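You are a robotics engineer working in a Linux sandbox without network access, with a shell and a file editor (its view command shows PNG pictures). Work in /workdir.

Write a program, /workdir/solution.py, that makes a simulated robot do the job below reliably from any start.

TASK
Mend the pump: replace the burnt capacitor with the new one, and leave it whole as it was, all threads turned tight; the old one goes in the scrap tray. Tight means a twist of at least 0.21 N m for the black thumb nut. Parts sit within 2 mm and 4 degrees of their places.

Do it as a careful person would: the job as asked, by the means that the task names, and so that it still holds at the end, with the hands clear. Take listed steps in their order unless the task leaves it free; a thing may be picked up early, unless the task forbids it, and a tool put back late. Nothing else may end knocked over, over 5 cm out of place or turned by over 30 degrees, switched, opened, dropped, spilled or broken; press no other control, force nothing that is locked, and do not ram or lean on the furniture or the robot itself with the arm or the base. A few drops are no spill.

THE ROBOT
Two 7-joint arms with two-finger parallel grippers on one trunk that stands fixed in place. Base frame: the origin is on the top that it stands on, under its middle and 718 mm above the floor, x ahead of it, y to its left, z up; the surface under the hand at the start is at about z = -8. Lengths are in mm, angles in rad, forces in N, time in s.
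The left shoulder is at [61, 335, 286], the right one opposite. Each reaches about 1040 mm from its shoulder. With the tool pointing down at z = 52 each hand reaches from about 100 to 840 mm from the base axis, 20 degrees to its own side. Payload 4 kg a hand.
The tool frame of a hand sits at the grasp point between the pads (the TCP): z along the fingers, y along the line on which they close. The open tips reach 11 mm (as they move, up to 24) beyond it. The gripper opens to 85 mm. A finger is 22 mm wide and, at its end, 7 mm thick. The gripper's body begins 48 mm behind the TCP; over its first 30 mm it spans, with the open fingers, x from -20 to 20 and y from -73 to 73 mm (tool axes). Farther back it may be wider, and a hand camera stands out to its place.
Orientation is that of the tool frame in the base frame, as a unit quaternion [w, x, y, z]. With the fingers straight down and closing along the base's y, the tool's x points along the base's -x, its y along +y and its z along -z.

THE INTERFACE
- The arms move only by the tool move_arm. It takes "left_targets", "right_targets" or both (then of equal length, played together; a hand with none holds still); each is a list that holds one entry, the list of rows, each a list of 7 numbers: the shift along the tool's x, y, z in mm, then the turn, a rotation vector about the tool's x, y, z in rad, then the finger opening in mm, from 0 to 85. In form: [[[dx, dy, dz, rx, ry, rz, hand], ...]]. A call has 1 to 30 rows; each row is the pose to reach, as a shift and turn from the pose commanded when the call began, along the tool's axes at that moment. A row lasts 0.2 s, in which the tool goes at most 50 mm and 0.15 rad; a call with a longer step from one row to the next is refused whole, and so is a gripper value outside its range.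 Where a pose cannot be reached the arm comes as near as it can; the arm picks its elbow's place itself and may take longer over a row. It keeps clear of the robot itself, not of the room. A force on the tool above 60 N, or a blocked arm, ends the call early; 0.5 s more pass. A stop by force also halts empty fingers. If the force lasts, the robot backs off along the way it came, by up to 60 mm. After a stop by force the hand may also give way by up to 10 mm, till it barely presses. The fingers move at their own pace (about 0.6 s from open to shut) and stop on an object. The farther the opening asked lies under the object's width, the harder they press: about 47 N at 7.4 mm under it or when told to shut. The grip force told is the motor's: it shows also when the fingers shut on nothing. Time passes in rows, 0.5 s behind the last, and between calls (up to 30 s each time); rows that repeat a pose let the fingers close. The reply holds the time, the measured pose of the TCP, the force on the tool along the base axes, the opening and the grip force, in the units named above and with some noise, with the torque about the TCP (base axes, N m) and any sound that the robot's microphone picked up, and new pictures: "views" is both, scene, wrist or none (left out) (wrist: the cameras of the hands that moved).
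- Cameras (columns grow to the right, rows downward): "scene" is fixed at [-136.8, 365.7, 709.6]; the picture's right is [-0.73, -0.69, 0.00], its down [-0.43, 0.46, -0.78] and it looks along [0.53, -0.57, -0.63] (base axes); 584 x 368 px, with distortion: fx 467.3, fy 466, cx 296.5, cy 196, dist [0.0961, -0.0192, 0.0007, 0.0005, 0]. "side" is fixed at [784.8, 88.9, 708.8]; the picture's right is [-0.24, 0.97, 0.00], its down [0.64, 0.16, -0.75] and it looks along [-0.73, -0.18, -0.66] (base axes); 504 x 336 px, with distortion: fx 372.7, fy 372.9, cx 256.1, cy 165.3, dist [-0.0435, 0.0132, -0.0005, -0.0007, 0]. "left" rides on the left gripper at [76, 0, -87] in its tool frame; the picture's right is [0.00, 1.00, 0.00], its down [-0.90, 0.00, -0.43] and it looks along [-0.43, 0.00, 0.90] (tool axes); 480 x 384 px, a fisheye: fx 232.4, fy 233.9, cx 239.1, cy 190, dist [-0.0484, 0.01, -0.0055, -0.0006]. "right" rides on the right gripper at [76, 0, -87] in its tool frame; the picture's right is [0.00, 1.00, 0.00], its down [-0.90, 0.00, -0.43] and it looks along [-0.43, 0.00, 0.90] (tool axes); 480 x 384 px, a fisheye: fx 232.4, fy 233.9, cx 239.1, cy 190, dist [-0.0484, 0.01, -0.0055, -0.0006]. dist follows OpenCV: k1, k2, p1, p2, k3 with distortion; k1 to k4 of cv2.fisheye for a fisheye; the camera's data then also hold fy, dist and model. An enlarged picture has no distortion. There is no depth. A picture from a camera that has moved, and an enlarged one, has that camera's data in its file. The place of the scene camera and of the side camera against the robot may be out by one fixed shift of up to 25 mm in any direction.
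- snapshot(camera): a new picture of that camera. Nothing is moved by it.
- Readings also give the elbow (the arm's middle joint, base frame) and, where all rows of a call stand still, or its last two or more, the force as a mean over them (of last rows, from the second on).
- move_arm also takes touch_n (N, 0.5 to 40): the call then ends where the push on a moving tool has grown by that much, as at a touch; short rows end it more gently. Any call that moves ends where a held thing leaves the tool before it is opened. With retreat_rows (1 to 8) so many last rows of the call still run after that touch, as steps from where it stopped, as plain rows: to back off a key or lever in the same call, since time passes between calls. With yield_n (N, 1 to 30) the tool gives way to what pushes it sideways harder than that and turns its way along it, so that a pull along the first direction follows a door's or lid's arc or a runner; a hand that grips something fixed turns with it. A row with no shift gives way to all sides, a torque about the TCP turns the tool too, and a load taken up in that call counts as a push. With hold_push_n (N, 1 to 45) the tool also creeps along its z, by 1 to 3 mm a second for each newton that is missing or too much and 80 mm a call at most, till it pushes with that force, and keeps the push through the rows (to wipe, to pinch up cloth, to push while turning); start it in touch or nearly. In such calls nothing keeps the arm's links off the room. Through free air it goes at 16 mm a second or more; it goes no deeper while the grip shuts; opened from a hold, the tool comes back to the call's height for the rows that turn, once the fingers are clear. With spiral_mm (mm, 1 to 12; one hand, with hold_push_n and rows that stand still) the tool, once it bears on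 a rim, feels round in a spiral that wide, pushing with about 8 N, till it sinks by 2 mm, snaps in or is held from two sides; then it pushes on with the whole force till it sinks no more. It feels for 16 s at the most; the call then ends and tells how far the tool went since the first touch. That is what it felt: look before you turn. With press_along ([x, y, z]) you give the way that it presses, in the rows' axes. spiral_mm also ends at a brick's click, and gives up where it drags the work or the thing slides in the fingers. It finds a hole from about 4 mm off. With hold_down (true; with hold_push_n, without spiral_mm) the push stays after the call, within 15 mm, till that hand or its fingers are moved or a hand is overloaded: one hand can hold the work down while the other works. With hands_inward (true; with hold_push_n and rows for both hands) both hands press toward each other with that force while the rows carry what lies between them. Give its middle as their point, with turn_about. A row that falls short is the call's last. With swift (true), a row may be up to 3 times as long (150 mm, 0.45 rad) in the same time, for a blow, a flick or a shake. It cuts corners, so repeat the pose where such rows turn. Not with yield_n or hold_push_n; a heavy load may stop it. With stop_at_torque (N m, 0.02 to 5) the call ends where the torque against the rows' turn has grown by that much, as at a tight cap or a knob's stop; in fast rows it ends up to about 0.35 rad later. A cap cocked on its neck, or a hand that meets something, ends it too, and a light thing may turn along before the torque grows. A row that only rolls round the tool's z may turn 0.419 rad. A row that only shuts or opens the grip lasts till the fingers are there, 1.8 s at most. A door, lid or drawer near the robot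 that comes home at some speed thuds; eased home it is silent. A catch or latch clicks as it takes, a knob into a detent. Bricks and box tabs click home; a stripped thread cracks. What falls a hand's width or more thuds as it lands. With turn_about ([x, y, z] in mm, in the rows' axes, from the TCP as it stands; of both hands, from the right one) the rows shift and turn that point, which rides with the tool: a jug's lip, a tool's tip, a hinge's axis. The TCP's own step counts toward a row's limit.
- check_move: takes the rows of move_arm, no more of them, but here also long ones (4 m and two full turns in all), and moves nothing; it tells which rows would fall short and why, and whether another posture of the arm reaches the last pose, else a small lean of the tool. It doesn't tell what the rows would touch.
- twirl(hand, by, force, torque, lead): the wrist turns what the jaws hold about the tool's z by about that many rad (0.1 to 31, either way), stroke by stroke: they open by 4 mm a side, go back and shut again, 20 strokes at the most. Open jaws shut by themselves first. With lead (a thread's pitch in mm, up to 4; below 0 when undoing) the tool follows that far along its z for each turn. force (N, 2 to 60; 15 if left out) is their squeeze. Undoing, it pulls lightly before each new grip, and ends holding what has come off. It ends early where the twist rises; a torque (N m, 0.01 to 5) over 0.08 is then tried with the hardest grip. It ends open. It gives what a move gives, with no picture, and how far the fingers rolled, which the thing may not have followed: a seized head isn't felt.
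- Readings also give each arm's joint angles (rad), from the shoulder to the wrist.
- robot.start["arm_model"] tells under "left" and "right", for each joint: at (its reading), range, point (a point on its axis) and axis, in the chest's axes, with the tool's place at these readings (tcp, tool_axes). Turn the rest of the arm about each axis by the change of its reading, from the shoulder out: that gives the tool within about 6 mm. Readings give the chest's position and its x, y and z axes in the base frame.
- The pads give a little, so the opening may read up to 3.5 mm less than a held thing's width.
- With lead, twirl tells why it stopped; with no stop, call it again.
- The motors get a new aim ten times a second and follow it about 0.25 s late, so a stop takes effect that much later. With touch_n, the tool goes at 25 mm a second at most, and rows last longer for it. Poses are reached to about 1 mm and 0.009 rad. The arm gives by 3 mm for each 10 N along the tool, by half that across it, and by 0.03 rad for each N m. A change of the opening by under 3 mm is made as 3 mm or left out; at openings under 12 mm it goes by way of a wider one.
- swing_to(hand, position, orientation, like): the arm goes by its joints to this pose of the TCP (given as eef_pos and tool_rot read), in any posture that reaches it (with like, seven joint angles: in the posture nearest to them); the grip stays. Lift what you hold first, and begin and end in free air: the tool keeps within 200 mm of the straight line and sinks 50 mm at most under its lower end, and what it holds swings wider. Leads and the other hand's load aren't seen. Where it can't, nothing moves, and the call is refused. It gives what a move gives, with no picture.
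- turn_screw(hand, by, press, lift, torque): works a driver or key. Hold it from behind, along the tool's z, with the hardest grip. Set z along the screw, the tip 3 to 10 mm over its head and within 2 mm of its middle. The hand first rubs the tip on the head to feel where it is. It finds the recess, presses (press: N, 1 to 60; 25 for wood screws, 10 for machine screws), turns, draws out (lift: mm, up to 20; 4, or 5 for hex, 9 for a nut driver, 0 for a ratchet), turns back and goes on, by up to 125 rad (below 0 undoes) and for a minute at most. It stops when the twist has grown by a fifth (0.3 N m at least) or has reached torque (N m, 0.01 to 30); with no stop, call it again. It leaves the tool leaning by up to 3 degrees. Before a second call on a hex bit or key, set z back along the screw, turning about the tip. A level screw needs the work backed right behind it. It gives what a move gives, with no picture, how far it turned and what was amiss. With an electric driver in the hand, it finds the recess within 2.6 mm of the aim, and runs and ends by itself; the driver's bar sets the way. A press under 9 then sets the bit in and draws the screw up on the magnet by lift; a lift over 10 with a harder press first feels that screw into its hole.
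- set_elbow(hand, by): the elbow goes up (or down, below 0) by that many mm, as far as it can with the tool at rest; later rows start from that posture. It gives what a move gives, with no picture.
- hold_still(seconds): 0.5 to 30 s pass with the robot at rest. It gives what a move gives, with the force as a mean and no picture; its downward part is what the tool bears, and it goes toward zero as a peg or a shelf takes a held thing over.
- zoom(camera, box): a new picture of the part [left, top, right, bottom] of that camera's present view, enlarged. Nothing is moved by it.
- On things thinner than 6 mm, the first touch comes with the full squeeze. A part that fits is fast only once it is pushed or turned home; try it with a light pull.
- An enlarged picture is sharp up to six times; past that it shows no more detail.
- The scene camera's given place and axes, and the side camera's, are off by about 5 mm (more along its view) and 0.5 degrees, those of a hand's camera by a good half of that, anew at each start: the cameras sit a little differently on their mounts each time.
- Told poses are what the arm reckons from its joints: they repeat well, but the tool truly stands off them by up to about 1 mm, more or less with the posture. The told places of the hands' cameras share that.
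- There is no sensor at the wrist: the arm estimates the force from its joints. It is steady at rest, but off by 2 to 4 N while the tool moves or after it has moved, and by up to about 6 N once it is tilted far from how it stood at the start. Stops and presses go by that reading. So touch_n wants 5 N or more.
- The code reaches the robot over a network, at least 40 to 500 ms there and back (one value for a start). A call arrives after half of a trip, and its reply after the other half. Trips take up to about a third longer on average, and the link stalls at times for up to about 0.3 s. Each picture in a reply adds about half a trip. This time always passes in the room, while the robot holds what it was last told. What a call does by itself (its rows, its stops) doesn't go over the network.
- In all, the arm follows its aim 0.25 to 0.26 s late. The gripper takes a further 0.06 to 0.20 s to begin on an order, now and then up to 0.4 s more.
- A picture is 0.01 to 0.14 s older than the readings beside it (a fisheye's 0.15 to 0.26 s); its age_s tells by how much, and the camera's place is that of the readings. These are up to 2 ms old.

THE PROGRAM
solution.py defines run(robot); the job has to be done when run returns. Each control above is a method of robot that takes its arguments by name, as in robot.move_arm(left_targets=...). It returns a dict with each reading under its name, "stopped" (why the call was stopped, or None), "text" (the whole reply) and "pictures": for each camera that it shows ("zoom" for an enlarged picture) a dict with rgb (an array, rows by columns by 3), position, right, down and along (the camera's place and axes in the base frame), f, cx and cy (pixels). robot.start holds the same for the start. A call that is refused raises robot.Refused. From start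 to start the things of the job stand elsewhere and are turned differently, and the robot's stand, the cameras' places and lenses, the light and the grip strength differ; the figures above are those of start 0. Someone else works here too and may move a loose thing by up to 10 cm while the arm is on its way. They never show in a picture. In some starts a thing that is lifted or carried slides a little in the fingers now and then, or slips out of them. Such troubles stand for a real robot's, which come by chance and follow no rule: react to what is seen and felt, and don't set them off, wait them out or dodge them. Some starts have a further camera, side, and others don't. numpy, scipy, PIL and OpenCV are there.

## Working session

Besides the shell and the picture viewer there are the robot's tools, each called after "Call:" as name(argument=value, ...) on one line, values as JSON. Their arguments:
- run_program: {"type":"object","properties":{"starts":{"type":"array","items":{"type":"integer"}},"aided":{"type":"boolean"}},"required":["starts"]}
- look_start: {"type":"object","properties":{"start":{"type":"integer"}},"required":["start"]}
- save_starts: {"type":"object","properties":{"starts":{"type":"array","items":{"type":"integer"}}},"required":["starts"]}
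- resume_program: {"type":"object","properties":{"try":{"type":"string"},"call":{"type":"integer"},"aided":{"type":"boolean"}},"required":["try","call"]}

Start 0 reads:
clock: 0.0
left_eef_pos: [349.7, 139.0, 392.3]
left_tool_rot: [0.0, -0.001, 1.0, 0.0]
left_wrist_force: [0.0, -0.1, 0.0]
left_moment: [0.02, 0.02, 0.01]
left_grip_width: 85.1
left_finger_force: 0.1
left_joint angles: [0.234, 0.096, -0.387, 1.492, 0.037, 1.562, 2.52]
left_elbow: [98.0, 327.1, 705.1]
right_eef_pos: [327.6, -185.0, 440.7]
right_tool_rot: [0.0, 0.0, 1.0, 0.0]
right_wrist_force: [-0.2, 0.0, 0.0]
right_moment: [0.01, -0.03, 0.0]
right_grip_width: 85.1
right_finger_force: 0.0
right_joint angles: [0.49, -0.017, 0.0, 1.449, 0.0, 1.709, 2.649]
right_elbow: [55.9, -338.0, 706.9]
chest position: [0.0, -0.1, 285.7]
chest axes: [[1.0, 0.0001, 0.0], [-0.0001, 1.0, 0.0], [0.0, 0.0, 1.0]]
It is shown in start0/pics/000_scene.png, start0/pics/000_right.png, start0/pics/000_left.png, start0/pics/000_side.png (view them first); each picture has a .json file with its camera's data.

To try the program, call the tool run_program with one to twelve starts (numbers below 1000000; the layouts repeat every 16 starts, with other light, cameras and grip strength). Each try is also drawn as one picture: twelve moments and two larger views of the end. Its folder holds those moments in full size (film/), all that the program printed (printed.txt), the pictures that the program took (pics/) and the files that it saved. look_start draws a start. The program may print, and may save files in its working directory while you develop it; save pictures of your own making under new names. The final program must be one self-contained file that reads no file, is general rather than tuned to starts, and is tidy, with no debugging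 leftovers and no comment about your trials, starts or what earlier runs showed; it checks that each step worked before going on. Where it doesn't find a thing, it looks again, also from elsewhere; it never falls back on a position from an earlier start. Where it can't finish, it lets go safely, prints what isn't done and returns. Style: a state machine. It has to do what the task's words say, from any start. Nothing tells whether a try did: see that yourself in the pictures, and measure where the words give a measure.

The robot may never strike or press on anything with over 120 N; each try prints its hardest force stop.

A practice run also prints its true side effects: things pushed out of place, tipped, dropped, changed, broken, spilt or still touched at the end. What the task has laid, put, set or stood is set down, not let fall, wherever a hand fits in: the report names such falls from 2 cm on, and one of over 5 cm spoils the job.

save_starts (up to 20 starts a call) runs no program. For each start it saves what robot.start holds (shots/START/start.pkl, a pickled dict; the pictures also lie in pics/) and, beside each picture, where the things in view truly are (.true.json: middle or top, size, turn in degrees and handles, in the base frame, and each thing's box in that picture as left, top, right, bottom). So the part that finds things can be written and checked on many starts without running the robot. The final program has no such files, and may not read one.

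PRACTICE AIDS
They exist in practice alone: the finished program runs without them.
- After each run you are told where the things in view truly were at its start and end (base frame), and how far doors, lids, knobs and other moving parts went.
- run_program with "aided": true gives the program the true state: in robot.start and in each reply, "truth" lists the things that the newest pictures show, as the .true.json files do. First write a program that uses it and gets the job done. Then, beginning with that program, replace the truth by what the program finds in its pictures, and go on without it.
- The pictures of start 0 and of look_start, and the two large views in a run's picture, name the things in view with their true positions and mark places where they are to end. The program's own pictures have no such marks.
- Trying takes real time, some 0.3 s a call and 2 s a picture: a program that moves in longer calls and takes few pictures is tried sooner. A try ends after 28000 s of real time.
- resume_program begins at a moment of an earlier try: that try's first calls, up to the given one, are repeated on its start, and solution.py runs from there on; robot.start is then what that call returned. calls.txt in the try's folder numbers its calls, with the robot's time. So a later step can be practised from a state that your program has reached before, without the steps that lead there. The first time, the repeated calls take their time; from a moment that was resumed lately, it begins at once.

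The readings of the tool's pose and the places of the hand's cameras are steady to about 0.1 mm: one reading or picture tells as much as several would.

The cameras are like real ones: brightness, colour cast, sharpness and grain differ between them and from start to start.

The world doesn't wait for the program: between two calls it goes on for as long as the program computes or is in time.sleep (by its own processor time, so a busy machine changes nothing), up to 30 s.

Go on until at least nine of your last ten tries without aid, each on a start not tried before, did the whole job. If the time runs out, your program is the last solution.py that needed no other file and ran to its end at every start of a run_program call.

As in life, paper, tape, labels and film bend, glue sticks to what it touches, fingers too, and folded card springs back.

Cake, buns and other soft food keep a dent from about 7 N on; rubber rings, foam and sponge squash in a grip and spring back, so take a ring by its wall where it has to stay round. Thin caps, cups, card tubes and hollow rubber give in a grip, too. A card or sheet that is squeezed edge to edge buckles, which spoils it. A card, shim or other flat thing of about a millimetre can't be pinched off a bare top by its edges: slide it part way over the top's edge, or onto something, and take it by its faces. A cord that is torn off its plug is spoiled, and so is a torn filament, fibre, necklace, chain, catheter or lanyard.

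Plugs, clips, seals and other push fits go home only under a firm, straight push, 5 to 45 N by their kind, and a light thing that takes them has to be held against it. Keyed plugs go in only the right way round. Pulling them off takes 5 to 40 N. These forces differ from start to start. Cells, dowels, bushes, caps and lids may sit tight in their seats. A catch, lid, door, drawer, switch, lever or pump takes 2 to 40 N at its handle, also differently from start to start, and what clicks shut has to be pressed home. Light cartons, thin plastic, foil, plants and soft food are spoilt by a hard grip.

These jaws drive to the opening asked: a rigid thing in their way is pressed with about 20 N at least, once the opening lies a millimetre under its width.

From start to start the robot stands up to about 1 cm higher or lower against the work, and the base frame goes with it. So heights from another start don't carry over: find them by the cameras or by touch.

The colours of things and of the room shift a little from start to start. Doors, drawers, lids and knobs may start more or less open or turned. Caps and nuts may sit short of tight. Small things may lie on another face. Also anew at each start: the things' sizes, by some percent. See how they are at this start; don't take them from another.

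```bash
cd /workdir; ls -laR . | head -50; cat start0/pics/*.json; nproc; free -g; python3 -c "import cv2, scipy, numpy; print(cv2.__version__, scipy.__version__, numpy.__version__)"
```

```text
.:
total 16
drwxr-xr-x  4 agent agent 4096 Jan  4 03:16 .
drwxr-xr-x 22 root  root  4096 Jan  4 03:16 ..
drwxr-xr-x  2 agent agent 4096 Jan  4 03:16 pics
drwxr-xr-x  3 agent agent 4096 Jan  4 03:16 start0

./pics:
total 8
drwxr-xr-x 2 agent agent 4096 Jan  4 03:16 .
drwxr-xr-x 4 agent agent 4096 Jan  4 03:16 ..

./start0:
total 12
drwxr-xr-x 3 agent agent 4096 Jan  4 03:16 .
drwxr-xr-x 4 agent agent 4096 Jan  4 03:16 ..
drwxr-xr-x 2 agent agent 4096 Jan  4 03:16 pics

./start0/pics:
total 1104
drwxr-xr-x 2 agent agent   4096 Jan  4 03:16 .
drwxr-xr-x 3 agent agent   4096 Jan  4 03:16 ..
-rw-r--r-- 1 agent agent    265 Jan  1  1970 000_left.json
-rw-r--r-- 1 agent agent 263785 Jan  1  1970 000_left.png
-rw-r--r-- 1 agent agent    270 Jan  1  1970 000_right.json
-rw-r--r-- 1 agent agent 260074 Jan  1  1970 000_right.png
-rw-r--r-- 1 agent agent    273 Jan  1  1970 000_scene.json
-rw-r--r-- 1 agent agent 338812 Jan  1  1970 000_scene.png
-rw-r--r-- 1 agent agent    274 Jan  1  1970 000_side.json
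-rw-r--r-- 1 agent agent 234773 Jan  1  1970 000_side.png
{"position": [274.5, 137.8, 480.5], "right": [-0.0031, 1.0, -0.0008], "down": [0.9028, 0.0031, 0.43], "along": [0.43, 0.0007, -0.9028], "f": 232.4, "cx": 239.1, "cy": 190.0, "fy": 233.9, "dist": [-0.0484, 0.01, -0.0055, -0.0006], "model": "fisheye", "age_s": 0.193}{"position": [249.1, -184.2, 527.2], "right": [-0.0013, 1.0, -0.0003], "down": [0.9024, 0.0012, 0.4309], "along": [0.4309, 0.0003, -0.9024], "f": 232.4, "cx": 239.1, "cy": 190.0, "fy": 233.9, "dist": [-0.0484, 0.01, -0.0055, -0.0006], "model": "fisheye", "age_s": 0.222}{"position": [-136.8, 365.7, 709.6], "right": [-0.7285, -0.6851, 0.0], "down": [-0.43, 0.4573, -0.7784], "along": [0.5333, -0.5671, -0.6277], "f": 467.3, "cx": 296.5, "cy": 196.0, "fy": 466.0, "dist": [0.0961, -0.0192, 0.0007, 0.0005, 0], "model": "radial", "age_s": 0.107}{"position": [784.8, 88.9, 708.8], "right": [-0.2403, 0.9707, 0.0], "down": [0.6372, 0.1577, -0.7544], "along": [-0.7323, -0.1813, -0.6564], "f": 372.7, "cx": 256.1, "cy": 165.3, "fy": 372.9, "dist": [-0.0435, 0.0132, -0.0005, -0.0007, 0], "model": "radial", "age_s": 0.113}2
               total        used        free      shared  buff/cache   available
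Mem:               3           0           3           0           0           3
Swap:              0           0           0
4.12.0 1.16.1 2.3.5
```

View /workdir/start0/pics/000_scene.png

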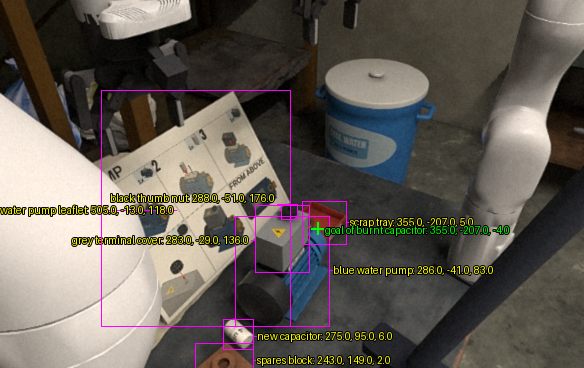

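View /workdir/start0/pics/000_right.png

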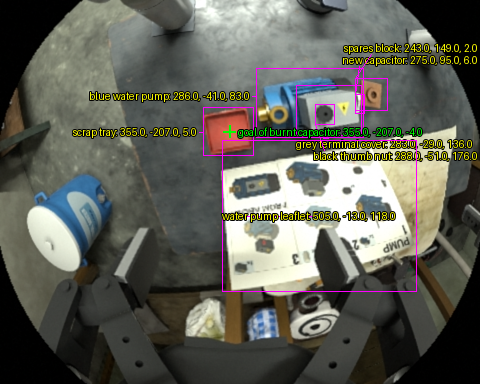

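View /workdir/start0/pics/000_left.png

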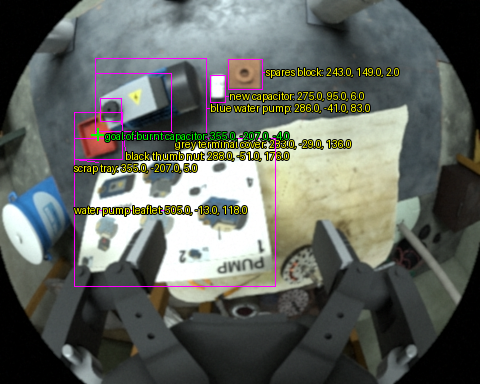

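View /workdir/start0/pics/000_side.png

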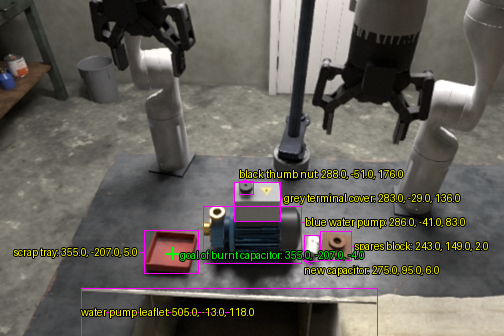

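Call:
save_starts(starts=[0,1,2,3,4,5,6,7,8,9,10,11,12,13,14,15])

```text
shots/0: start.pkl, pics/000_scene.true.json, pics/000_right.true.json, pics/000_left.true.json, pics/000_side.true.json
shots/1: start.pkl, pics/000_scene.true.json, pics/000_right.true.json, pics/000_left.true.json, pics/000_side.true.json
shots/2: start.pkl, pics/000_scene.true.json, pics/000_right.true.json, pics/000_left.true.json, pics/000_side.true.json
shots/3: start.pkl, pics/000_scene.true.json, pics/000_right.true.json, pics/000_left.true.json, pics/000_side.true.json
shots/4: start.pkl, pics/000_scene.true.json, pics/000_right.true.json, pics/000_left.true.json, pics/000_side.true.json
shots/5: start.pkl, pics/000_scene.true.json, pics/000_right.true.json, pics/000_left.true.json, pics/000_side.true.json
shots/6: start.pkl, pics/000_scene.true.json, pics/000_right.true.json, pics/000_left.true.json, pics/000_side.true.json
shots/7: start.pkl, pics/000_scene.true.json, pics/000_right.true.json, pics/000_left.true.json, pics/000_side.true.json
shots/8: start.pkl, pics/000_scene.true.json, pics/000_right.true.json, pics/000_left.true.json, pics/000_side.true.json
shots/9: start.pkl, pics/000_scene.true.json, pics/000_right.true.json, pics/000_left.true.json, pics/000_side.true.json
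shots/10: start.pkl, pics/000_scene.true.json, pics/000_right.true.json, pics/000_left.true.json, pics/000_side.true.json
shots/11: start.pkl, pics/000_scene.true.json, pics/000_right.true.json, pics/000_left.true.json, pics/000_side.true.json
shots/12: start.pkl, pics/000_scene.true.json, pics/000_right.true.json, pics/000_left.true.json, pics/000_side.true.json
shots/13: start.pkl, pics/000_scene.true.json, pics/000_right.true.json, pics/000_left.true.json, pics/000_side.true.json
shots/14: start.pkl, pics/000_scene.true.json, pics/000_right.true.json, pics/000_left.true.json, pics/000_side.true.json
shots/15: start.pkl, pics/000_scene.true.json, pics/000_right.true.json, pics/000_left.true.json, pics/000_side.true.json
```

```bash
cd /workdir; ls shots/0 shots/0/pics; cat shots/0/pics/000_right.true.json; python3 -c "
import pickle
d=pickle.load(open('shots/0/start.pkl','rb'))
for k,v in d.items():
    if k=='pictures':
        for c,p in v.items(): print(c,{a:(b if a!='rgb' else b.shape) for a,b in p.items()})
    else: print(k,':',v)
"
```

```text
shots/0:
pics
start.pkl

shots/0/pics:
000_left.json
000_left.png
000_left.true.json
000_right.json
000_right.png
000_right.true.json
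000_scene.json
000_scene.png
000_scene.true.json
000_side.json
000_side.png
000_side.true.json
{"time_s": 0.0, "things": [{"name": "blue water pump", "centre": [286.0, -41.0, 83.0], "size": [211.0, 103.0, 182.0], "yaw": -76.0, "tilt": 0, "foot_top_z": [-8.0, 175.0], "box": [256, 68, 363, 137]}, {"name": "grey terminal cover", "centre": [283.0, -29.0, 136.0], "size": [90.0, 53.0, 60.0], "yaw": -76.0, "tilt": 0, "foot_top_z": [106.0, 166.0], "box": [296, 85, 361, 135]}, {"name": "new capacitor", "centre": [275.0, 95.0, 6.0], "size": [28.0, 28.0, 56.0], "yaw": -91.0, "tilt": 90, "foot_top_z": [-13.0, 26.0], "box": [355, 94, 364, 113]}, {"name": "black thumb nut", "centre": [288.0, -51.0, 176.0], "size": [28.0, 27.0, 16.0], "yaw": -62.0, "tilt": 0, "foot_top_z": [168.0, 184.0], "box": [315, 104, 334, 124]}, {"name": "scrap tray", "top": [355.0, -207.0, -4.0], "size": [92.0, 85.0], "yaw": -81.0}, {"name": "water pump leaflet", "centre": [505.0, -13.0, 118.0], "size": [394.0, 181.0, 249.0], "yaw": -79.0, "tilt": 0, "foot_top_z": [-7.0, 242.0], "box": [222, 140, 416, 291]}, {"name": "spares block", "centre": [243.0, 149.0, 2.0], "size": [65.0, 65.0, 20.0], "yaw": -90.0, "tilt": 0, "foot_top_z": [-8.0, 12.0], "box": [355, 78, 387, 110]}, {"name": "scrap tray", "centre": [355.0, -207.0, 5.0], "size": [97.0, 91.0, 24.0], "yaw": -81.0, "tilt": 0, "foot_top_z": [-8.0, 17.0], "box": [203, 107, 253, 155]}]}stopped : None
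text : clock: 0.0
left_eef_pos: [349.7, 139.0, 392.3]
left_tool_rot: [0.0, -0.001, 1.0, 0.0]
left_wrist_force: [0.0, -0.1, 0.0]
left_moment: [0.02, 0.02, 0.01]
left_grip_width: 85.1
left_finger_force: 0.1
left_joint angles: [0.234, 0.096, -0.387, 1.492, 0.037, 1.562, 2.52]
left_elbow: [98.0, 327.1, 705.1]
right_eef_pos: [327.6, -185.0, 440.7]
right_tool_rot: [0.0, 0.0, 1.0, 0.0]
right_wrist_force: [-0.2, 0.0, 0.0]
right_moment: [0.01, -0.03, 0.0]
right_grip_width: 85.1
right_finger_force: 0.0
right_joint angles: [0.49, -0.017, 0.0, 1.449, 0.0, 1.709, 2.649]
right_elbow: [55.9, -338.0, 706.9]
chest position: [0.0, -0.1, 285.7]
chest axes: [[1.0, 0.0001, 0.0], [-0.0001, 1.0, 0.0], [0.0, 0.0, 1.0]]
clock : 0.0
left_eef_pos : [349.7, 139.0, 392.3]
left_tool_rot : [0.0, -0.001, 1.0, 0.0]
left_wrist_force : [0.0, -0.1, 0.0]
left_moment : [0.02, 0.02, 0.01]
left_grip_width : 85.1
left_finger_force : 0.1
left_joint angles : [0.234, 0.096, -0.387, 1.492, 0.037, 1.562, 2.52]
left_elbow : [98.0, 327.1, 705.1]
right_eef_pos : [327.6, -185.0, 440.7]
right_tool_rot : [0.0, 0.0, 1.0, 0.0]
right_wrist_force : [-0.2, 0.0, 0.0]
right_moment : [0.01, -0.03, 0.0]
right_grip_width : 85.1
right_finger_force : 0.0
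right_joint angles : [0.49, -0.017, 0.0, 1.449, 0.0, 1.709, 2.649]
right_elbow : [55.9, -338.0, 706.9]
chest position : [0.0, -0.1, 285.7]
chest axes : [[1.0, 0.0001, 0.0], [-0.0001, 1.0, 0.0], [0.0, 0.0, 1.0]]
scene {'position': array([-136.8,  365.7,  709.6]), 'right': array([-0.7285, -0.6851,  0.    ]), 'down': array([-0.43  ,  0.4573, -0.7784]), 'along': array([ 0.5333, -0.5671, -0.6277]), 'f': 467.3, 'cx': 296.5, 'cy': 196.0, 'fy': 466.0, 'dist': array([ 0.0961, -0.0192,  0.0007,  0.0005,  0.    ]), 'model': 'radial', 'age_s': 0.107, 'rgb': (368, 584, 3)}
right {'position': array([ 249.1, -184.2,  527.2]), 'right': array([-1.3e-03,  1.0e+00, -3.0e-04]), 'down': array([0.9024, 0.0012, 0.4309]), 'along': array([ 4.309e-01,  3.000e-04, -9.024e-01]), 'f': 232.4, 'cx': 239.1, 'cy': 190.0, 'fy': 233.9, 'dist': array([-0.0484,  0.01  , -0.0055, -0.0006]), 'model': 'fisheye', 'age_s': 0.222, 'rgb': (384, 480, 3)}
left {'position': array([274.5, 137.8, 480.5]), 'right': array([-3.1e-03,  1.0e+00, -8.0e-04]), 'down': array([0.9028, 0.0031, 0.43  ]), 'along': array([ 4.300e-01,  7.000e-04, -9.028e-01]), 'f': 232.4, 'cx': 239.1, 'cy': 190.0, 'fy': 233.9, 'dist': array([-0.0484,  0.01  , -0.0055, -0.0006]), 'model': 'fisheye', 'age_s': 0.193, 'rgb': (384, 480, 3)}
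side {'position': array([784.8,  88.9, 708.8]), 'right': array([-0.2403,  0.9707,  0.    ]), 'down': array([ 0.6372,  0.1577, -0.7544]), 'along': array([-0.7323, -0.1813, -0.6564]), 'f': 372.7, 'cx': 256.1, 'cy': 165.3, 'fy': 372.9, 'dist': array([-0.0435,  0.0132, -0.0005, -0.0007,  0.    ]), 'model': 'radial', 'age_s': 0.113, 'rgb': (336, 504, 3)}
arm_model : {'left': {'at': [0.2337, 0.09564, -0.38781, 1.49243, 0.03595, 1.56137, 2.52008], 'range': [[-3.05433, 3.05433], [-2.19911, 2.19911], [-3.05433, 3.05433], [0.03491, 2.53073], [-3.05433, 3.05433], [-2.04204, 2.04204], [-3.05433, 3.05433]], 'point': [[60.0, 330.0, -128.3], [61.2, 335.2, 0.0], [82.3, 336.8, 209.5], [98.1, 326.9, 419.1], [264.0, 200.6, 417.2], [350.1, 138.9, 416.1], [349.9, 138.8, 248.6]], 'axis': [[0.0, 0.0, -1.0], [0.2315, 0.9728, 0.0], [0.093, -0.0221, 0.9954], [0.5805, 0.8134, -0.0361], [0.8137, -0.5812, -0.0103], [0.5812, 0.8138, -0.0002], [-0.0008, 0.0003, -1.0]], 'slides': [False, False, False, False, False, False, False], 'tcp': [349.8, 138.9, 106.6], 'tool_axes': [[-1.0, -0.0014, 0.0008], [-0.0014, 1.0, 0.0003], [-0.0008, 0.0003, -1.0]]}, 'right': {'at': [0.49061, -0.01763, -0.0007, 1.44915, -0.00035, 1.7092, 2.64976], 'range': [[-3.05433, 3.05433], [-2.19911, 2.19911], [-3.05433, 3.05433], [0.03491, 2.53073], [-3.05433, 3.05433], [-2.04204, 2.04204], [-3.05433, 3.05433]], 'point': [[60.0, -330.0, -128.3], [62.5, -334.7, 0.0], [62.3, -342.1, 210.4], [56.0, -338.2, 420.7], [235.0, -235.2, 449.7], [327.4, -185.6, 464.4], [327.4, -185.3, 296.9]], 'axis': [[0.0, 0.0, 1.0], [-0.4712, 0.882, 0.0], [0.0156, 0.0083, -0.9998], [-0.4719, 0.8817, 0.0], [-0.8731, -0.4673, -0.1388], [-0.4719, 0.8817, 0.0004], [-0.0005, -0.0007, 1.0]], 'slides': [False, False, False, False, False, False, False], 'tcp': [327.5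, -185.2, 154.9], 'tool_axes': [[-1.0, 0.0004, -0.0005], [0.0004, 1.0, 0.0007], [0.0005, 0.0007, -1.0]]}}
```

```bash
cd /workdir; python3 -c "
import json,glob
for s in range(16):
    seen={}
    for f in glob.glob(f'shots/{s}/pics/*.true.json'):
        d=json.load(open(f))
        L=d if isinstance(d,list) else d.get('things',d)
        for t in L:
            seen[t['name']]={k:v for k,v in t.items() if k not in('box','name')}
    print(s)
    for k,v in sorted(seen.items()): print('  ',k,v)
"
```

```text
0
   black thumb nut {'centre': [288.0, -51.0, 176.0], 'size': [28.0, 27.0, 16.0], 'yaw': -62.0, 'tilt': 0, 'foot_top_z': [168.0, 184.0]}
   blue water pump {'centre': [286.0, -41.0, 83.0], 'size': [211.0, 103.0, 182.0], 'yaw': -76.0, 'tilt': 0, 'foot_top_z': [-8.0, 175.0]}
   grey terminal cover {'centre': [283.0, -29.0, 136.0], 'size': [90.0, 53.0, 60.0], 'yaw': -76.0, 'tilt': 0, 'foot_top_z': [106.0, 166.0]}
   new capacitor {'centre': [275.0, 95.0, 6.0], 'size': [28.0, 28.0, 56.0], 'yaw': -91.0, 'tilt': 90, 'foot_top_z': [-13.0, 26.0]}
   scrap tray {'centre': [355.0, -207.0, 5.0], 'size': [97.0, 91.0, 24.0], 'yaw': -81.0, 'tilt': 0, 'foot_top_z': [-8.0, 17.0]}
   spares block {'centre': [243.0, 149.0, 2.0], 'size': [65.0, 65.0, 20.0], 'yaw': -90.0, 'tilt': 0, 'foot_top_z': [-8.0, 12.0]}
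   water pump leaflet {'centre': [505.0, -13.0, 118.0], 'size': [394.0, 181.0, 249.0], 'yaw': -79.0, 'tilt': 0, 'foot_top_z': [-7.0, 242.0]}
1
   black thumb nut {'centre': [224.0, 31.0, 177.0], 'size': [28.0, 27.0, 16.0], 'yaw': -61.0, 'tilt': 0, 'foot_top_z': [169.0, 184.0]}
   blue water pump {'centre': [223.0, 41.0, 86.0], 'size': [210.0, 102.0, 181.0], 'yaw': -84.0, 'tilt': 0, 'foot_top_z': [-5.0, 176.0]}
   grey terminal cover {'centre': [222.0, 53.0, 138.0], 'size': [89.0, 53.0, 59.0], 'yaw': -84.0, 'tilt': 0, 'foot_top_z': [108.0, 168.0]}
   new capacitor {'centre': [220.0, 168.0, 9.0], 'size': [28.0, 28.0, 56.0], 'yaw': -69.0, 'tilt': 90, 'foot_top_z': [-8.0, 26.0]}
   scrap tray {'centre': [247.0, -156.0, 7.0], 'size': [102.0, 92.0, 25.0], 'yaw': -52.0, 'tilt': 0, 'foot_top_z': [-5.0, 20.0]}
   spares block {'centre': [206.0, 248.0, 5.0], 'size': [65.0, 65.0, 20.0], 'yaw': -54.0, 'tilt': 0, 'foot_top_z': [-5.0, 14.0]}
   water pump leaflet {'centre': [461.0, 74.0, 121.0], 'size': [395.0, 181.0, 250.0], 'yaw': -81.0, 'tilt': 0, 'foot_top_z': [-4.0, 245.0]}
2
   black thumb nut {'centre': [292.0, -24.0, 183.0], 'size': [29.0, 27.0, 16.0], 'yaw': 109.0, 'tilt': 0, 'foot_top_z': [175.0, 191.0]}
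   blue water pump {'centre': [292.0, -14.0, 90.0], 'size': [215.0, 105.0, 186.0], 'yaw': -86.0, 'tilt': 0, 'foot_top_z': [-3.0, 183.0]}
   grey terminal cover {'centre': [291.0, -2.0, 144.0], 'size': [91.0, 54.0, 61.0], 'yaw': -86.0, 'tilt': 0, 'foot_top_z': [113.0, 174.0]}
   new capacitor {'centre': [265.0, 233.0, 11.0], 'size': [29.0, 29.0, 57.0], 'yaw': 117.0, 'tilt': 90, 'foot_top_z': [-9.0, 31.0]}
   scrap tray {'centre': [191.0, -277.0, 11.0], 'size': [101.0, 89.0, 27.0], 'yaw': -100.0, 'tilt': 0, 'foot_top_z': [-3.0, 25.0]}
   spares block {'centre': [317.0, 175.0, 7.0], 'size': [67.0, 67.0, 20.0], 'yaw': -77.0, 'tilt': 0, 'foot_top_z': [-3.0, 17.0]}
   water pump leaflet {'centre': [467.0, -90.0, 125.0], 'size': [401.0, 184.0, 253.0], 'yaw': -103.0, 'tilt': 0, 'foot_top_z': [-2.0, 251.0]}
   work cloth {'centre': [665.0, 90.0, -2.0], 'corners': [[828.0, -310.0, -2.0], [979.0, 411.0, -1.0], [477.0, 538.0, -1.0], [348.0, -267.0, -2.0]], 'top_z': 0.0, 'own_corners': [[477.0, 538.0, -1.0], [348.0, -267.0, -2.0], [828.0, -310.0, -2.0], [979.0, 411.0, -1.0]], 'lies_open': 1.0}
3
   black thumb nut {'centre': [123.0, -13.0, 185.0], 'size': [30.0, 28.0, 17.0], 'yaw': 63.0, 'tilt': 0, 'foot_top_z': [177.0, 194.0]}
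   blue water pump {'centre': [125.0, -3.0, 89.0], 'size': [222.0, 108.0, 192.0], 'yaw': -104.0, 'tilt': 0, 'foot_top_z': [-6.0, 185.0]}
   grey terminal cover {'centre': [128.0, 10.0, 145.0], 'size': [94.0, 56.0, 63.0], 'yaw': -104.0, 'tilt': 0, 'foot_top_z': [114.0, 177.0]}
   new capacitor {'centre': [282.0, 221.0, 11.0], 'size': [30.0, 30.0, 59.0], 'yaw': 134.0, 'tilt': 78, 'foot_top_z': [-12.0, 34.0]}
   scrap tray {'centre': [183.0, -240.0, 7.0], 'size': [94.0, 90.0, 26.0], 'yaw': -73.0, 'tilt': 0, 'foot_top_z': [-6.0, 20.0]}
   spares block {'centre': [263.0, 165.0, 4.0], 'size': [69.0, 69.0, 21.0], 'yaw': -92.0, 'tilt': 0, 'foot_top_z': [-6.0, 14.0]}
   water pump leaflet {'centre': [468.0, -89.0, 117.0], 'size': [388.0, 178.0, 245.0], 'yaw': -102.0, 'tilt': 0, 'foot_top_z': [-6.0, 239.0]}
4
   black thumb nut {'centre': [207.0, 384.0, 200.0], 'size': [32.0, 31.0, 18.0], 'yaw': 72.0, 'tilt': 0, 'foot_top_z': [191.0, 209.0]}
   blue water pump {'centre': [204.0, 372.0, 95.0], 'size': [243.0, 118.0, 210.0], 'yaw': 72.0, 'tilt': 0, 'foot_top_z': [-10.0, 200.0]}
   grey terminal cover {'centre': [199.0, 359.0, 156.0], 'size': [103.0, 61.0, 69.0], 'yaw': 72.0, 'tilt': 0, 'foot_top_z': [122.0, 191.0]}
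   new capacitor {'centre': [16.0, 66.0, 6.0], 'size': [32.0, 32.0, 65.0], 'yaw': 69.0, 'tilt': 90, 'foot_top_z': [-10.0, 23.0]}
   scrap tray {'top': [118.0, 634.0, -6.0], 'size': [99.0, 82.0], 'yaw': 63.0}
5
   black thumb nut {'centre': [157.0, -119.0, 183.0], 'size': [29.0, 28.0, 17.0], 'yaw': -100.0, 'tilt': 0, 'foot_top_z': [174.0, 191.0]}
   blue water pump {'centre': [153.0, -109.0, 86.0], 'size': [221.0, 107.0, 190.0], 'yaw': -68.0, 'tilt': 0, 'foot_top_z': [-9.0, 181.0]}
   grey terminal cover {'centre': [148.0, -98.0, 141.0], 'size': [94.0, 56.0, 62.0], 'yaw': -68.0, 'tilt': 0, 'foot_top_z': [110.0, 173.0]}
   new capacitor {'centre': [307.0, 75.0, 6.0], 'size': [29.0, 29.0, 59.0], 'yaw': -143.0, 'tilt': 90, 'foot_top_z': [-9.0, 20.0]}
   red side cutters {'centre': [678.0, -40.0, 0.0], 'size': [170.0, 46.0, 16.0], 'yaw': 50.0, 'tilt': 0, 'foot_top_z': [-8.0, 8.0]}
   red side cutters handle {'centre': [688.0, -64.0, 0.0], 'handles': [[675.0, -89.0, 0.0]], 'moves': 'turns', 'axis': [0.0, 0.0, 1.0], 'pivot': [715.0, -11.0, 0.0], 'now': -0.0, 'shut_open': [0.0, 38.0]}
   scrap tray {'top': [303.0, -297.0, -5.0], 'size': [92.0, 82.0], 'yaw': -81.0}
   spares block {'centre': [275.0, 131.0, 1.0], 'size': [68.0, 68.0, 20.0], 'yaw': -88.0, 'tilt': 0, 'foot_top_z': [-9.0, 12.0]}
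   water pump leaflet {'centre': [474.0, -90.0, 115.0], 'size': [389.0, 178.0, 246.0], 'yaw': -85.0, 'tilt': 0, 'foot_top_z': [-8.0, 238.0]}
   work cloth {'centre': [609.0, 141.0, -8.0], 'corners': [[885.0, -191.0, -9.0], [813.0, 542.0, -8.0], [295.0, 513.0, -7.0], [414.0, -294.0, -8.0]], 'top_z': -6.0, 'own_corners': [[295.0, 513.0, -7.0], [414.0, -294.0, -8.0], [885.0, -191.0, -9.0], [813.0, 542.0, -8.0]], 'lies_open': 1.0}
6
   black thumb nut {'centre': [146.0, 20.0, 190.0], 'size': [30.0, 29.0, 17.0], 'yaw': -10.0, 'tilt': 0, 'foot_top_z': [181.0, 198.0]}
   blue water pump {'centre': [149.0, 31.0, 91.0], 'size': [229.0, 111.0, 197.0], 'yaw': -105.0, 'tilt': 0, 'foot_top_z': [-7.0, 190.0]}
   grey terminal cover {'centre': [152.0, 43.0, 149.0], 'size': [97.0, 58.0, 65.0], 'yaw': -105.0, 'tilt': 0, 'foot_top_z': [116.0, 181.0]}
   new capacitor {'centre': [373.0, 149.0, 8.0], 'size': [30.0, 30.0, 61.0], 'yaw': 146.0, 'tilt': 90, 'foot_top_z': [-14.0, 29.0]}
   scrap tray {'centre': [243.0, -222.0, 5.0], 'size': [98.0, 85.0, 25.0], 'yaw': -73.0, 'tilt': 0, 'foot_top_z': [-7.0, 17.0]}
   spares block {'centre': [277.0, 188.0, 3.0], 'size': [71.0, 71.0, 21.0], 'yaw': -112.0, 'tilt': 0, 'foot_top_z': [-7.0, 14.0]}
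   water pump leaflet {'centre': [453.0, -42.0, 122.0], 'size': [407.0, 187.0, 257.0], 'yaw': -100.0, 'tilt': 0, 'foot_top_z': [-6.0, 251.0]}
7
   ball bearing {'centre': [700.0, 326.0, 60.0], 'size': [35.0, 35.0, 11.0], 'yaw': -80.0, 'tilt': 21, 'foot_top_z': [48.0, 73.0]}
   black thumb nut {'centre': [266.0, -42.0, 185.0], 'size': [30.0, 28.0, 17.0], 'yaw': -98.0, 'tilt': 0, 'foot_top_z': [177.0, 194.0]}
   blue water pump {'centre': [267.0, -32.0, 90.0], 'size': [223.0, 108.0, 192.0], 'yaw': -98.0, 'tilt': 0, 'foot_top_z': [-6.0, 186.0]}
   grey terminal cover {'centre': [269.0, -19.0, 145.0], 'size': [95.0, 56.0, 63.0], 'yaw': -98.0, 'tilt': 0, 'foot_top_z': [114.0, 177.0]}
   new capacitor {'centre': [245.0, 219.0, 11.0], 'size': [30.0, 30.0, 59.0], 'yaw': 132.0, 'tilt': 80, 'foot_top_z': [-11.0, 33.0]}
   scrap tray {'centre': [286.0, -289.0, 7.0], 'size': [105.0, 84.0, 27.0], 'yaw': -58.0, 'tilt': 0, 'foot_top_z': [-6.0, 21.0]}
   spares block {'centre': [210.0, 161.0, 4.0], 'size': [69.0, 69.0, 21.0], 'yaw': -99.0, 'tilt': 0, 'foot_top_z': [-6.0, 14.0]}
   water pump leaflet {'centre': [477.0, -10.0, 118.0], 'size': [390.0, 179.0, 246.0], 'yaw': -80.0, 'tilt': 0, 'foot_top_z': [-6.0, 241.0]}
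   work cloth {'centre': [592.0, 232.0, -6.0], 'corners': [[895.0, -75.0, -6.0], [761.0, 648.0, -5.0], [247.0, 576.0, -5.0], [435.0, -218.0, -6.0]], 'top_z': -4.0, 'own_corners': [[247.0, 576.0, -5.0], [435.0, -218.0, -6.0], [895.0, -75.0, -6.0], [761.0, 648.0, -5.0]], 'lies_open': 1.0}
8
   black thumb nut {'centre': [132.0, 28.0, 196.0], 'size': [30.0, 29.0, 17.0], 'yaw': -95.0, 'tilt': 0, 'foot_top_z': [187.0, 205.0]}
   blue water pump {'centre': [131.0, 16.0, 97.0], 'size': [229.0, 111.0, 197.0], 'yaw': 87.0, 'tilt': 0, 'foot_top_z': [-1.0, 196.0]}
   grey terminal cover {'centre': [130.0, 3.0, 155.0], 'size': [97.0, 58.0, 65.0], 'yaw': 87.0, 'tilt': 0, 'foot_top_z': [122.0, 187.0]}
   new capacitor {'centre': [-9.0, -88.0, 14.0], 'size': [30.0, 30.0, 61.0], 'yaw': -93.0, 'tilt': 90, 'foot_top_z': [-6.0, 34.0]}
   scrap tray {'top': [15.0, 203.0, 2.0], 'size': [91.0, 82.0], 'yaw': 90.0}
9
   black thumb nut {'centre': [191.0, -54.0, 180.0], 'size': [29.0, 27.0, 16.0], 'yaw': -98.0, 'tilt': 0, 'foot_top_z': [172.0, 188.0]}
   blue water pump {'centre': [192.0, -43.0, 88.0], 'size': [215.0, 105.0, 186.0], 'yaw': -98.0, 'tilt': 0, 'foot_top_z': [-5.0, 181.0]}
   grey terminal cover {'centre': [194.0, -31.0, 142.0], 'size': [91.0, 54.0, 61.0], 'yaw': -98.0, 'tilt': 0, 'foot_top_z': [111.0, 172.0]}
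   new capacitor {'centre': [289.0, 163.0, 12.0], 'size': [29.0, 29.0, 57.0], 'yaw': 76.0, 'tilt': 80, 'foot_top_z': [-11.0, 35.0]}
   red side cutters {'centre': [657.0, 88.0, 4.0], 'size': [166.0, 45.0, 16.0], 'yaw': 58.0, 'tilt': 0, 'foot_top_z': [-4.0, 12.0]}
   red side cutters handle {'centre': [670.0, 65.0, 4.0], 'handles': [[661.0, 39.0, 4.0]], 'moves': 'turns', 'axis': [0.0, 0.0, 1.0], 'pivot': [689.0, 120.0, 4.0], 'now': 0.0, 'shut_open': [0.0, 38.0]}
   scrap tray {'centre': [254.0, -263.0, 9.0], 'size': [96.0, 89.0, 27.0], 'yaw': -104.0, 'tilt': 0, 'foot_top_z': [-5.0, 22.0]}
   water pump leaflet {'centre': [461.0, 10.0, 120.0], 'size': [392.0, 180.0, 247.0], 'yaw': -77.0, 'tilt': 0, 'foot_top_z': [-4.0, 243.0]}
10
   black thumb nut {'centre': [256.0, 4.0, 184.0], 'size': [29.0, 27.0, 16.0], 'yaw': -108.0, 'tilt': 0, 'foot_top_z': [176.0, 192.0]}
   blue water pump {'centre': [259.0, 14.0, 91.0], 'size': [215.0, 105.0, 185.0], 'yaw': -108.0, 'tilt': 0, 'foot_top_z': [-1.0, 184.0]}
   grey terminal cover {'centre': [263.0, 26.0, 145.0], 'size': [91.0, 54.0, 61.0], 'yaw': -108.0, 'tilt': 0, 'foot_top_z': [115.0, 176.0]}
   new capacitor {'centre': [290.0, 211.0, 13.0], 'size': [29.0, 29.0, 57.0], 'yaw': -10.0, 'tilt': 90, 'foot_top_z': [-4.0, 30.0]}
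   scrap tray {'centre': [260.0, -241.0, 12.0], 'size': [94.0, 90.0, 26.0], 'yaw': -85.0, 'tilt': 0, 'foot_top_z': [-1.0, 25.0]}
   spares block {'centre': [239.0, 208.0, 9.0], 'size': [67.0, 67.0, 20.0], 'yaw': -98.0, 'tilt': 0, 'foot_top_z': [-1.0, 19.0]}
   water pump leaflet {'centre': [471.0, -9.0, 126.0], 'size': [400.0, 184.0, 253.0], 'yaw': -91.0, 'tilt': 0, 'foot_top_z': [0.0, 253.0]}
11
   black thumb nut {'centre': [204.0, -156.0, 188.0], 'size': [29.0, 28.0, 17.0], 'yaw': -13.0, 'tilt': 0, 'foot_top_z': [180.0, 197.0]}
   blue water pump {'centre': [194.0, -153.0, 94.0], 'size': [221.0, 107.0, 191.0], 'yaw': -13.0, 'tilt': 0, 'foot_top_z': [-2.0, 189.0]}
   grey terminal cover {'centre': [181.0, -150.0, 149.0], 'size': [94.0, 56.0, 63.0], 'yaw': -13.0, 'tilt': 0, 'foot_top_z': [118.0, 180.0]}
   new capacitor {'centre': [303.0, 78.0, 13.0], 'size': [29.0, 29.0, 59.0], 'yaw': -19.0, 'tilt': 90, 'foot_top_z': [-7.0, 33.0]}
   scrap tray {'top': [314.0, -347.0, 2.0], 'size': [95.0, 79.0], 'yaw': -62.0}
   water pump leaflet {'centre': [483.0, -113.0, 126.0], 'size': [402.0, 185.0, 254.0], 'yaw': -77.0, 'tilt': 0, 'foot_top_z': [-1.0, 254.0]}
12
   ball bearing {'centre': [669.0, 301.0, 66.0], 'size': [35.0, 35.0, 11.0], 'yaw': -77.0, 'tilt': 21, 'foot_top_z': [54.0, 78.0]}
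   black thumb nut {'centre': [205.0, -86.0, 190.0], 'size': [29.0, 28.0, 16.0], 'yaw': 106.0, 'tilt': 0, 'foot_top_z': [181.0, 198.0]}
   blue water pump {'centre': [205.0, -75.0, 94.0], 'size': [219.0, 107.0, 189.0], 'yaw': -90.0, 'tilt': 0, 'foot_top_z': [-1.0, 189.0]}
   emery paper {'centre': [714.0, -26.0, 1.0], 'corners': [[757.0, 9.0, 0.0], [730.0, 27.0, 1.0], [672.0, -60.0, 3.0], [698.0, -78.0, 3.0]], 'top_z': 3.0, 'own_corners': [[730.0, 27.0, 1.0], [672.0, -60.0, 3.0], [698.0, -78.0, 3.0], [757.0, 9.0, 0.0]], 'lies_open': 1.0}
   grey terminal cover {'centre': [205.0, -63.0, 149.0], 'size': [93.0, 55.0, 62.0], 'yaw': -90.0, 'tilt': 0, 'foot_top_z': [118.0, 180.0]}
   new capacitor {'centre': [155.0, 151.0, 17.0], 'size': [29.0, 29.0, 58.0], 'yaw': 155.0, 'tilt': 79, 'foot_top_z': [-5.0, 38.0]}
   orange side cutters {'centre': [741.0, -35.0, 7.0], 'size': [157.0, 40.0, 13.0], 'yaw': -129.0, 'tilt': 0, 'foot_top_z': [0.0, 14.0]}
   orange side cutters handle {'centre': [768.0, -38.0, 7.0], 'handles': [[796.0, -22.0, 7.0]], 'moves': 'turns', 'axis': [0.0, 0.0, -1.0], 'pivot': [725.0, -66.0, 7.0], 'now': 0.0, 'shut_open': [0.0, 38.0]}
   part wound stator {'centre': [669.0, 299.0, 60.0], 'size': [133.0, 133.0, 124.0], 'yaw': -77.0, 'tilt': 21, 'foot_top_z': [-24.0, 145.0]}
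   red side cutters {'centre': [662.0, 31.0, 8.0], 'size': [170.0, 46.0, 16.0], 'yaw': 59.0, 'tilt': 0, 'foot_top_z': [0.0, 17.0]}
   red side cutters handle {'centre': [676.0, 9.0, 8.0], 'handles': [[667.0, -18.0, 8.0]], 'moves': 'turns', 'axis': [0.0, 0.0, 1.0], 'pivot': [695.0, 65.0, 8.0], 'now': -0.0, 'shut_open': [0.0, 38.0]}
   scrap tray {'centre': [298.0, -288.0, 12.0], 'size': [94.0, 91.0, 25.0], 'yaw': -52.0, 'tilt': 0, 'foot_top_z': [-1.0, 25.0]}
   tester screwdriver {'centre': [795.0, 113.0, 8.0], 'size': [187.0, 16.0, 16.0], 'yaw': -46.0, 'tilt': 0, 'foot_top_z': [0.0, 17.0]}
   water pump leaflet {'centre': [469.0, -48.0, 131.0], 'size': [414.0, 190.0, 261.0], 'yaw': -77.0, 'tilt': 0, 'foot_top_z': [0.0, 262.0]}
   work cloth {'centre': [568.0, 200.0, 0.0], 'corners': [[890.0, -88.0, 0.0], [709.0, 626.0, 1.0], [202.0, 521.0, 1.0], [439.0, -259.0, 0.0]], 'top_z': 2.0, 'own_corners': [[202.0, 521.0, 1.0], [439.0, -259.0, 0.0], [890.0, -88.0, 0.0], [709.0, 626.0, 1.0]], 'lies_open': 1.0}
13
   black thumb nut {'centre': [231.0, 20.0, 190.0], 'size': [30.0, 28.0, 17.0], 'yaw': -110.0, 'tilt': 0, 'foot_top_z': [182.0, 199.0]}
   blue water pump {'centre': [234.0, 30.0, 95.0], 'size': [223.0, 108.0, 192.0], 'yaw': -110.0, 'tilt': 0, 'foot_top_z': [-1.0, 191.0]}
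   grey terminal cover {'centre': [239.0, 42.0, 150.0], 'size': [95.0, 56.0, 63.0], 'yaw': -110.0, 'tilt': 0, 'foot_top_z': [119.0, 182.0]}
   new capacitor {'centre': [207.0, 297.0, 13.0], 'size': [30.0, 30.0, 59.0], 'yaw': 86.0, 'tilt': 90, 'foot_top_z': [-2.0, 29.0]}
   scrap tray {'centre': [288.0, -216.0, 12.0], 'size': [92.0, 86.0, 27.0], 'yaw': -97.0, 'tilt': 0, 'foot_top_z': [-1.0, 26.0]}
   water pump leaflet {'centre': [476.0, 34.0, 125.0], 'size': [397.0, 182.0, 251.0], 'yaw': -84.0, 'tilt': 0, 'foot_top_z': [0.0, 250.0]}
14
   black thumb nut {'centre': [228.0, -184.0, 190.0], 'size': [30.0, 28.0, 17.0], 'yaw': -74.0, 'tilt': 0, 'foot_top_z': [182.0, 199.0]}
   blue water pump {'centre': [225.0, -174.0, 94.0], 'size': [225.0, 110.0, 194.0], 'yaw': -74.0, 'tilt': 0, 'foot_top_z': [-3.0, 191.0]}
   grey terminal cover {'centre': [221.0, -161.0, 150.0], 'size': [96.0, 57.0, 64.0], 'yaw': -74.0, 'tilt': 0, 'foot_top_z': [118.0, 182.0]}
   new capacitor {'centre': [340.0, 173.0, 12.0], 'size': [30.0, 30.0, 60.0], 'yaw': 49.0, 'tilt': 90, 'foot_top_z': [-9.0, 33.0]}
   scrap tray {'centre': [226.0, -419.0, 11.0], 'size': [105.0, 88.0, 28.0], 'yaw': -73.0, 'tilt': 0, 'foot_top_z': [-3.0, 24.0]}
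   water pump leaflet {'centre': [456.0, -208.0, 130.0], 'size': [418.0, 192.0, 264.0], 'yaw': -95.0, 'tilt': 0, 'foot_top_z': [-2.0, 262.0]}
15
   black thumb nut {'centre': [266.0, -76.0, 182.0], 'size': [28.0, 27.0, 16.0], 'yaw': 168.0, 'tilt': 0, 'foot_top_z': [174.0, 190.0]}
   blue water pump {'centre': [264.0, -66.0, 90.0], 'size': [212.0, 103.0, 183.0], 'yaw': -79.0, 'tilt': 0, 'foot_top_z': [-1.0, 182.0]}
   grey terminal cover {'centre': [261.0, -54.0, 143.0], 'size': [90.0, 53.0, 60.0], 'yaw': -79.0, 'tilt': 0, 'foot_top_z': [113.0, 173.0]}
   new capacitor {'centre': [244.0, 141.0, 13.0], 'size': [28.0, 28.0, 56.0], 'yaw': -99.0, 'tilt': 90, 'foot_top_z': [-7.0, 32.0]}
   scrap tray {'centre': [283.0, -257.0, 12.0], 'size': [102.0, 86.0, 27.0], 'yaw': -73.0, 'tilt': 0, 'foot_top_z': [-1.0, 25.0]}
   water pump leaflet {'centre': [462.0, -7.0, 123.0], 'size': [390.0, 179.0, 246.0], 'yaw': -78.0, 'tilt': 0, 'foot_top_z': [0.0, 246.0]}
```

```bash
cd /workdir; mkdir -p view; python3 -c "
import cv2,numpy as np,os
for cam in ['scene','left','right','side']:
  for h in range(2):
    ims=[]
    for s in range(8*h,8*h+8):
        f=f'shots/{s}/pics/000_{cam}.png'
        im=cv2.imread(f) if os.path.exists(f) else np.zeros((384,480,3),np.uint8)
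        im=cv2.copyMakeBorder(im,0,max(0,400-im.shape[0]),0,max(0,600-im.shape[1]),0)[:400,:600]
        if cam in('left','right'): im=im[:384,:480]
        im=im.copy()
        cv2.putText(im,str(s),(5,25),0,0.9,(0,255,255),2)
        ims.append(im)
    ims.append(np.zeros_like(ims[0]))
    cv2.imwrite(f'view/{cam}{h}.png',np.vstack([np.hstack(ims[i*3:i*3+3]) for i in range(3)]))
"; ls shots/*/pics/*side.png
```

```text
shots/0/pics/000_side.png
shots/1/pics/000_side.png
shots/10/pics/000_side.png
shots/11/pics/000_side.png
shots/12/pics/000_side.png
shots/13/pics/000_side.png
shots/14/pics/000_side.png
shots/15/pics/000_side.png
shots/2/pics/000_side.png
shots/3/pics/000_side.png
shots/4/pics/000_side.png
shots/5/pics/000_side.png
shots/6/pics/000_side.png
shots/7/pics/000_side.png
shots/8/pics/000_side.png
shots/9/pics/000_side.png
```

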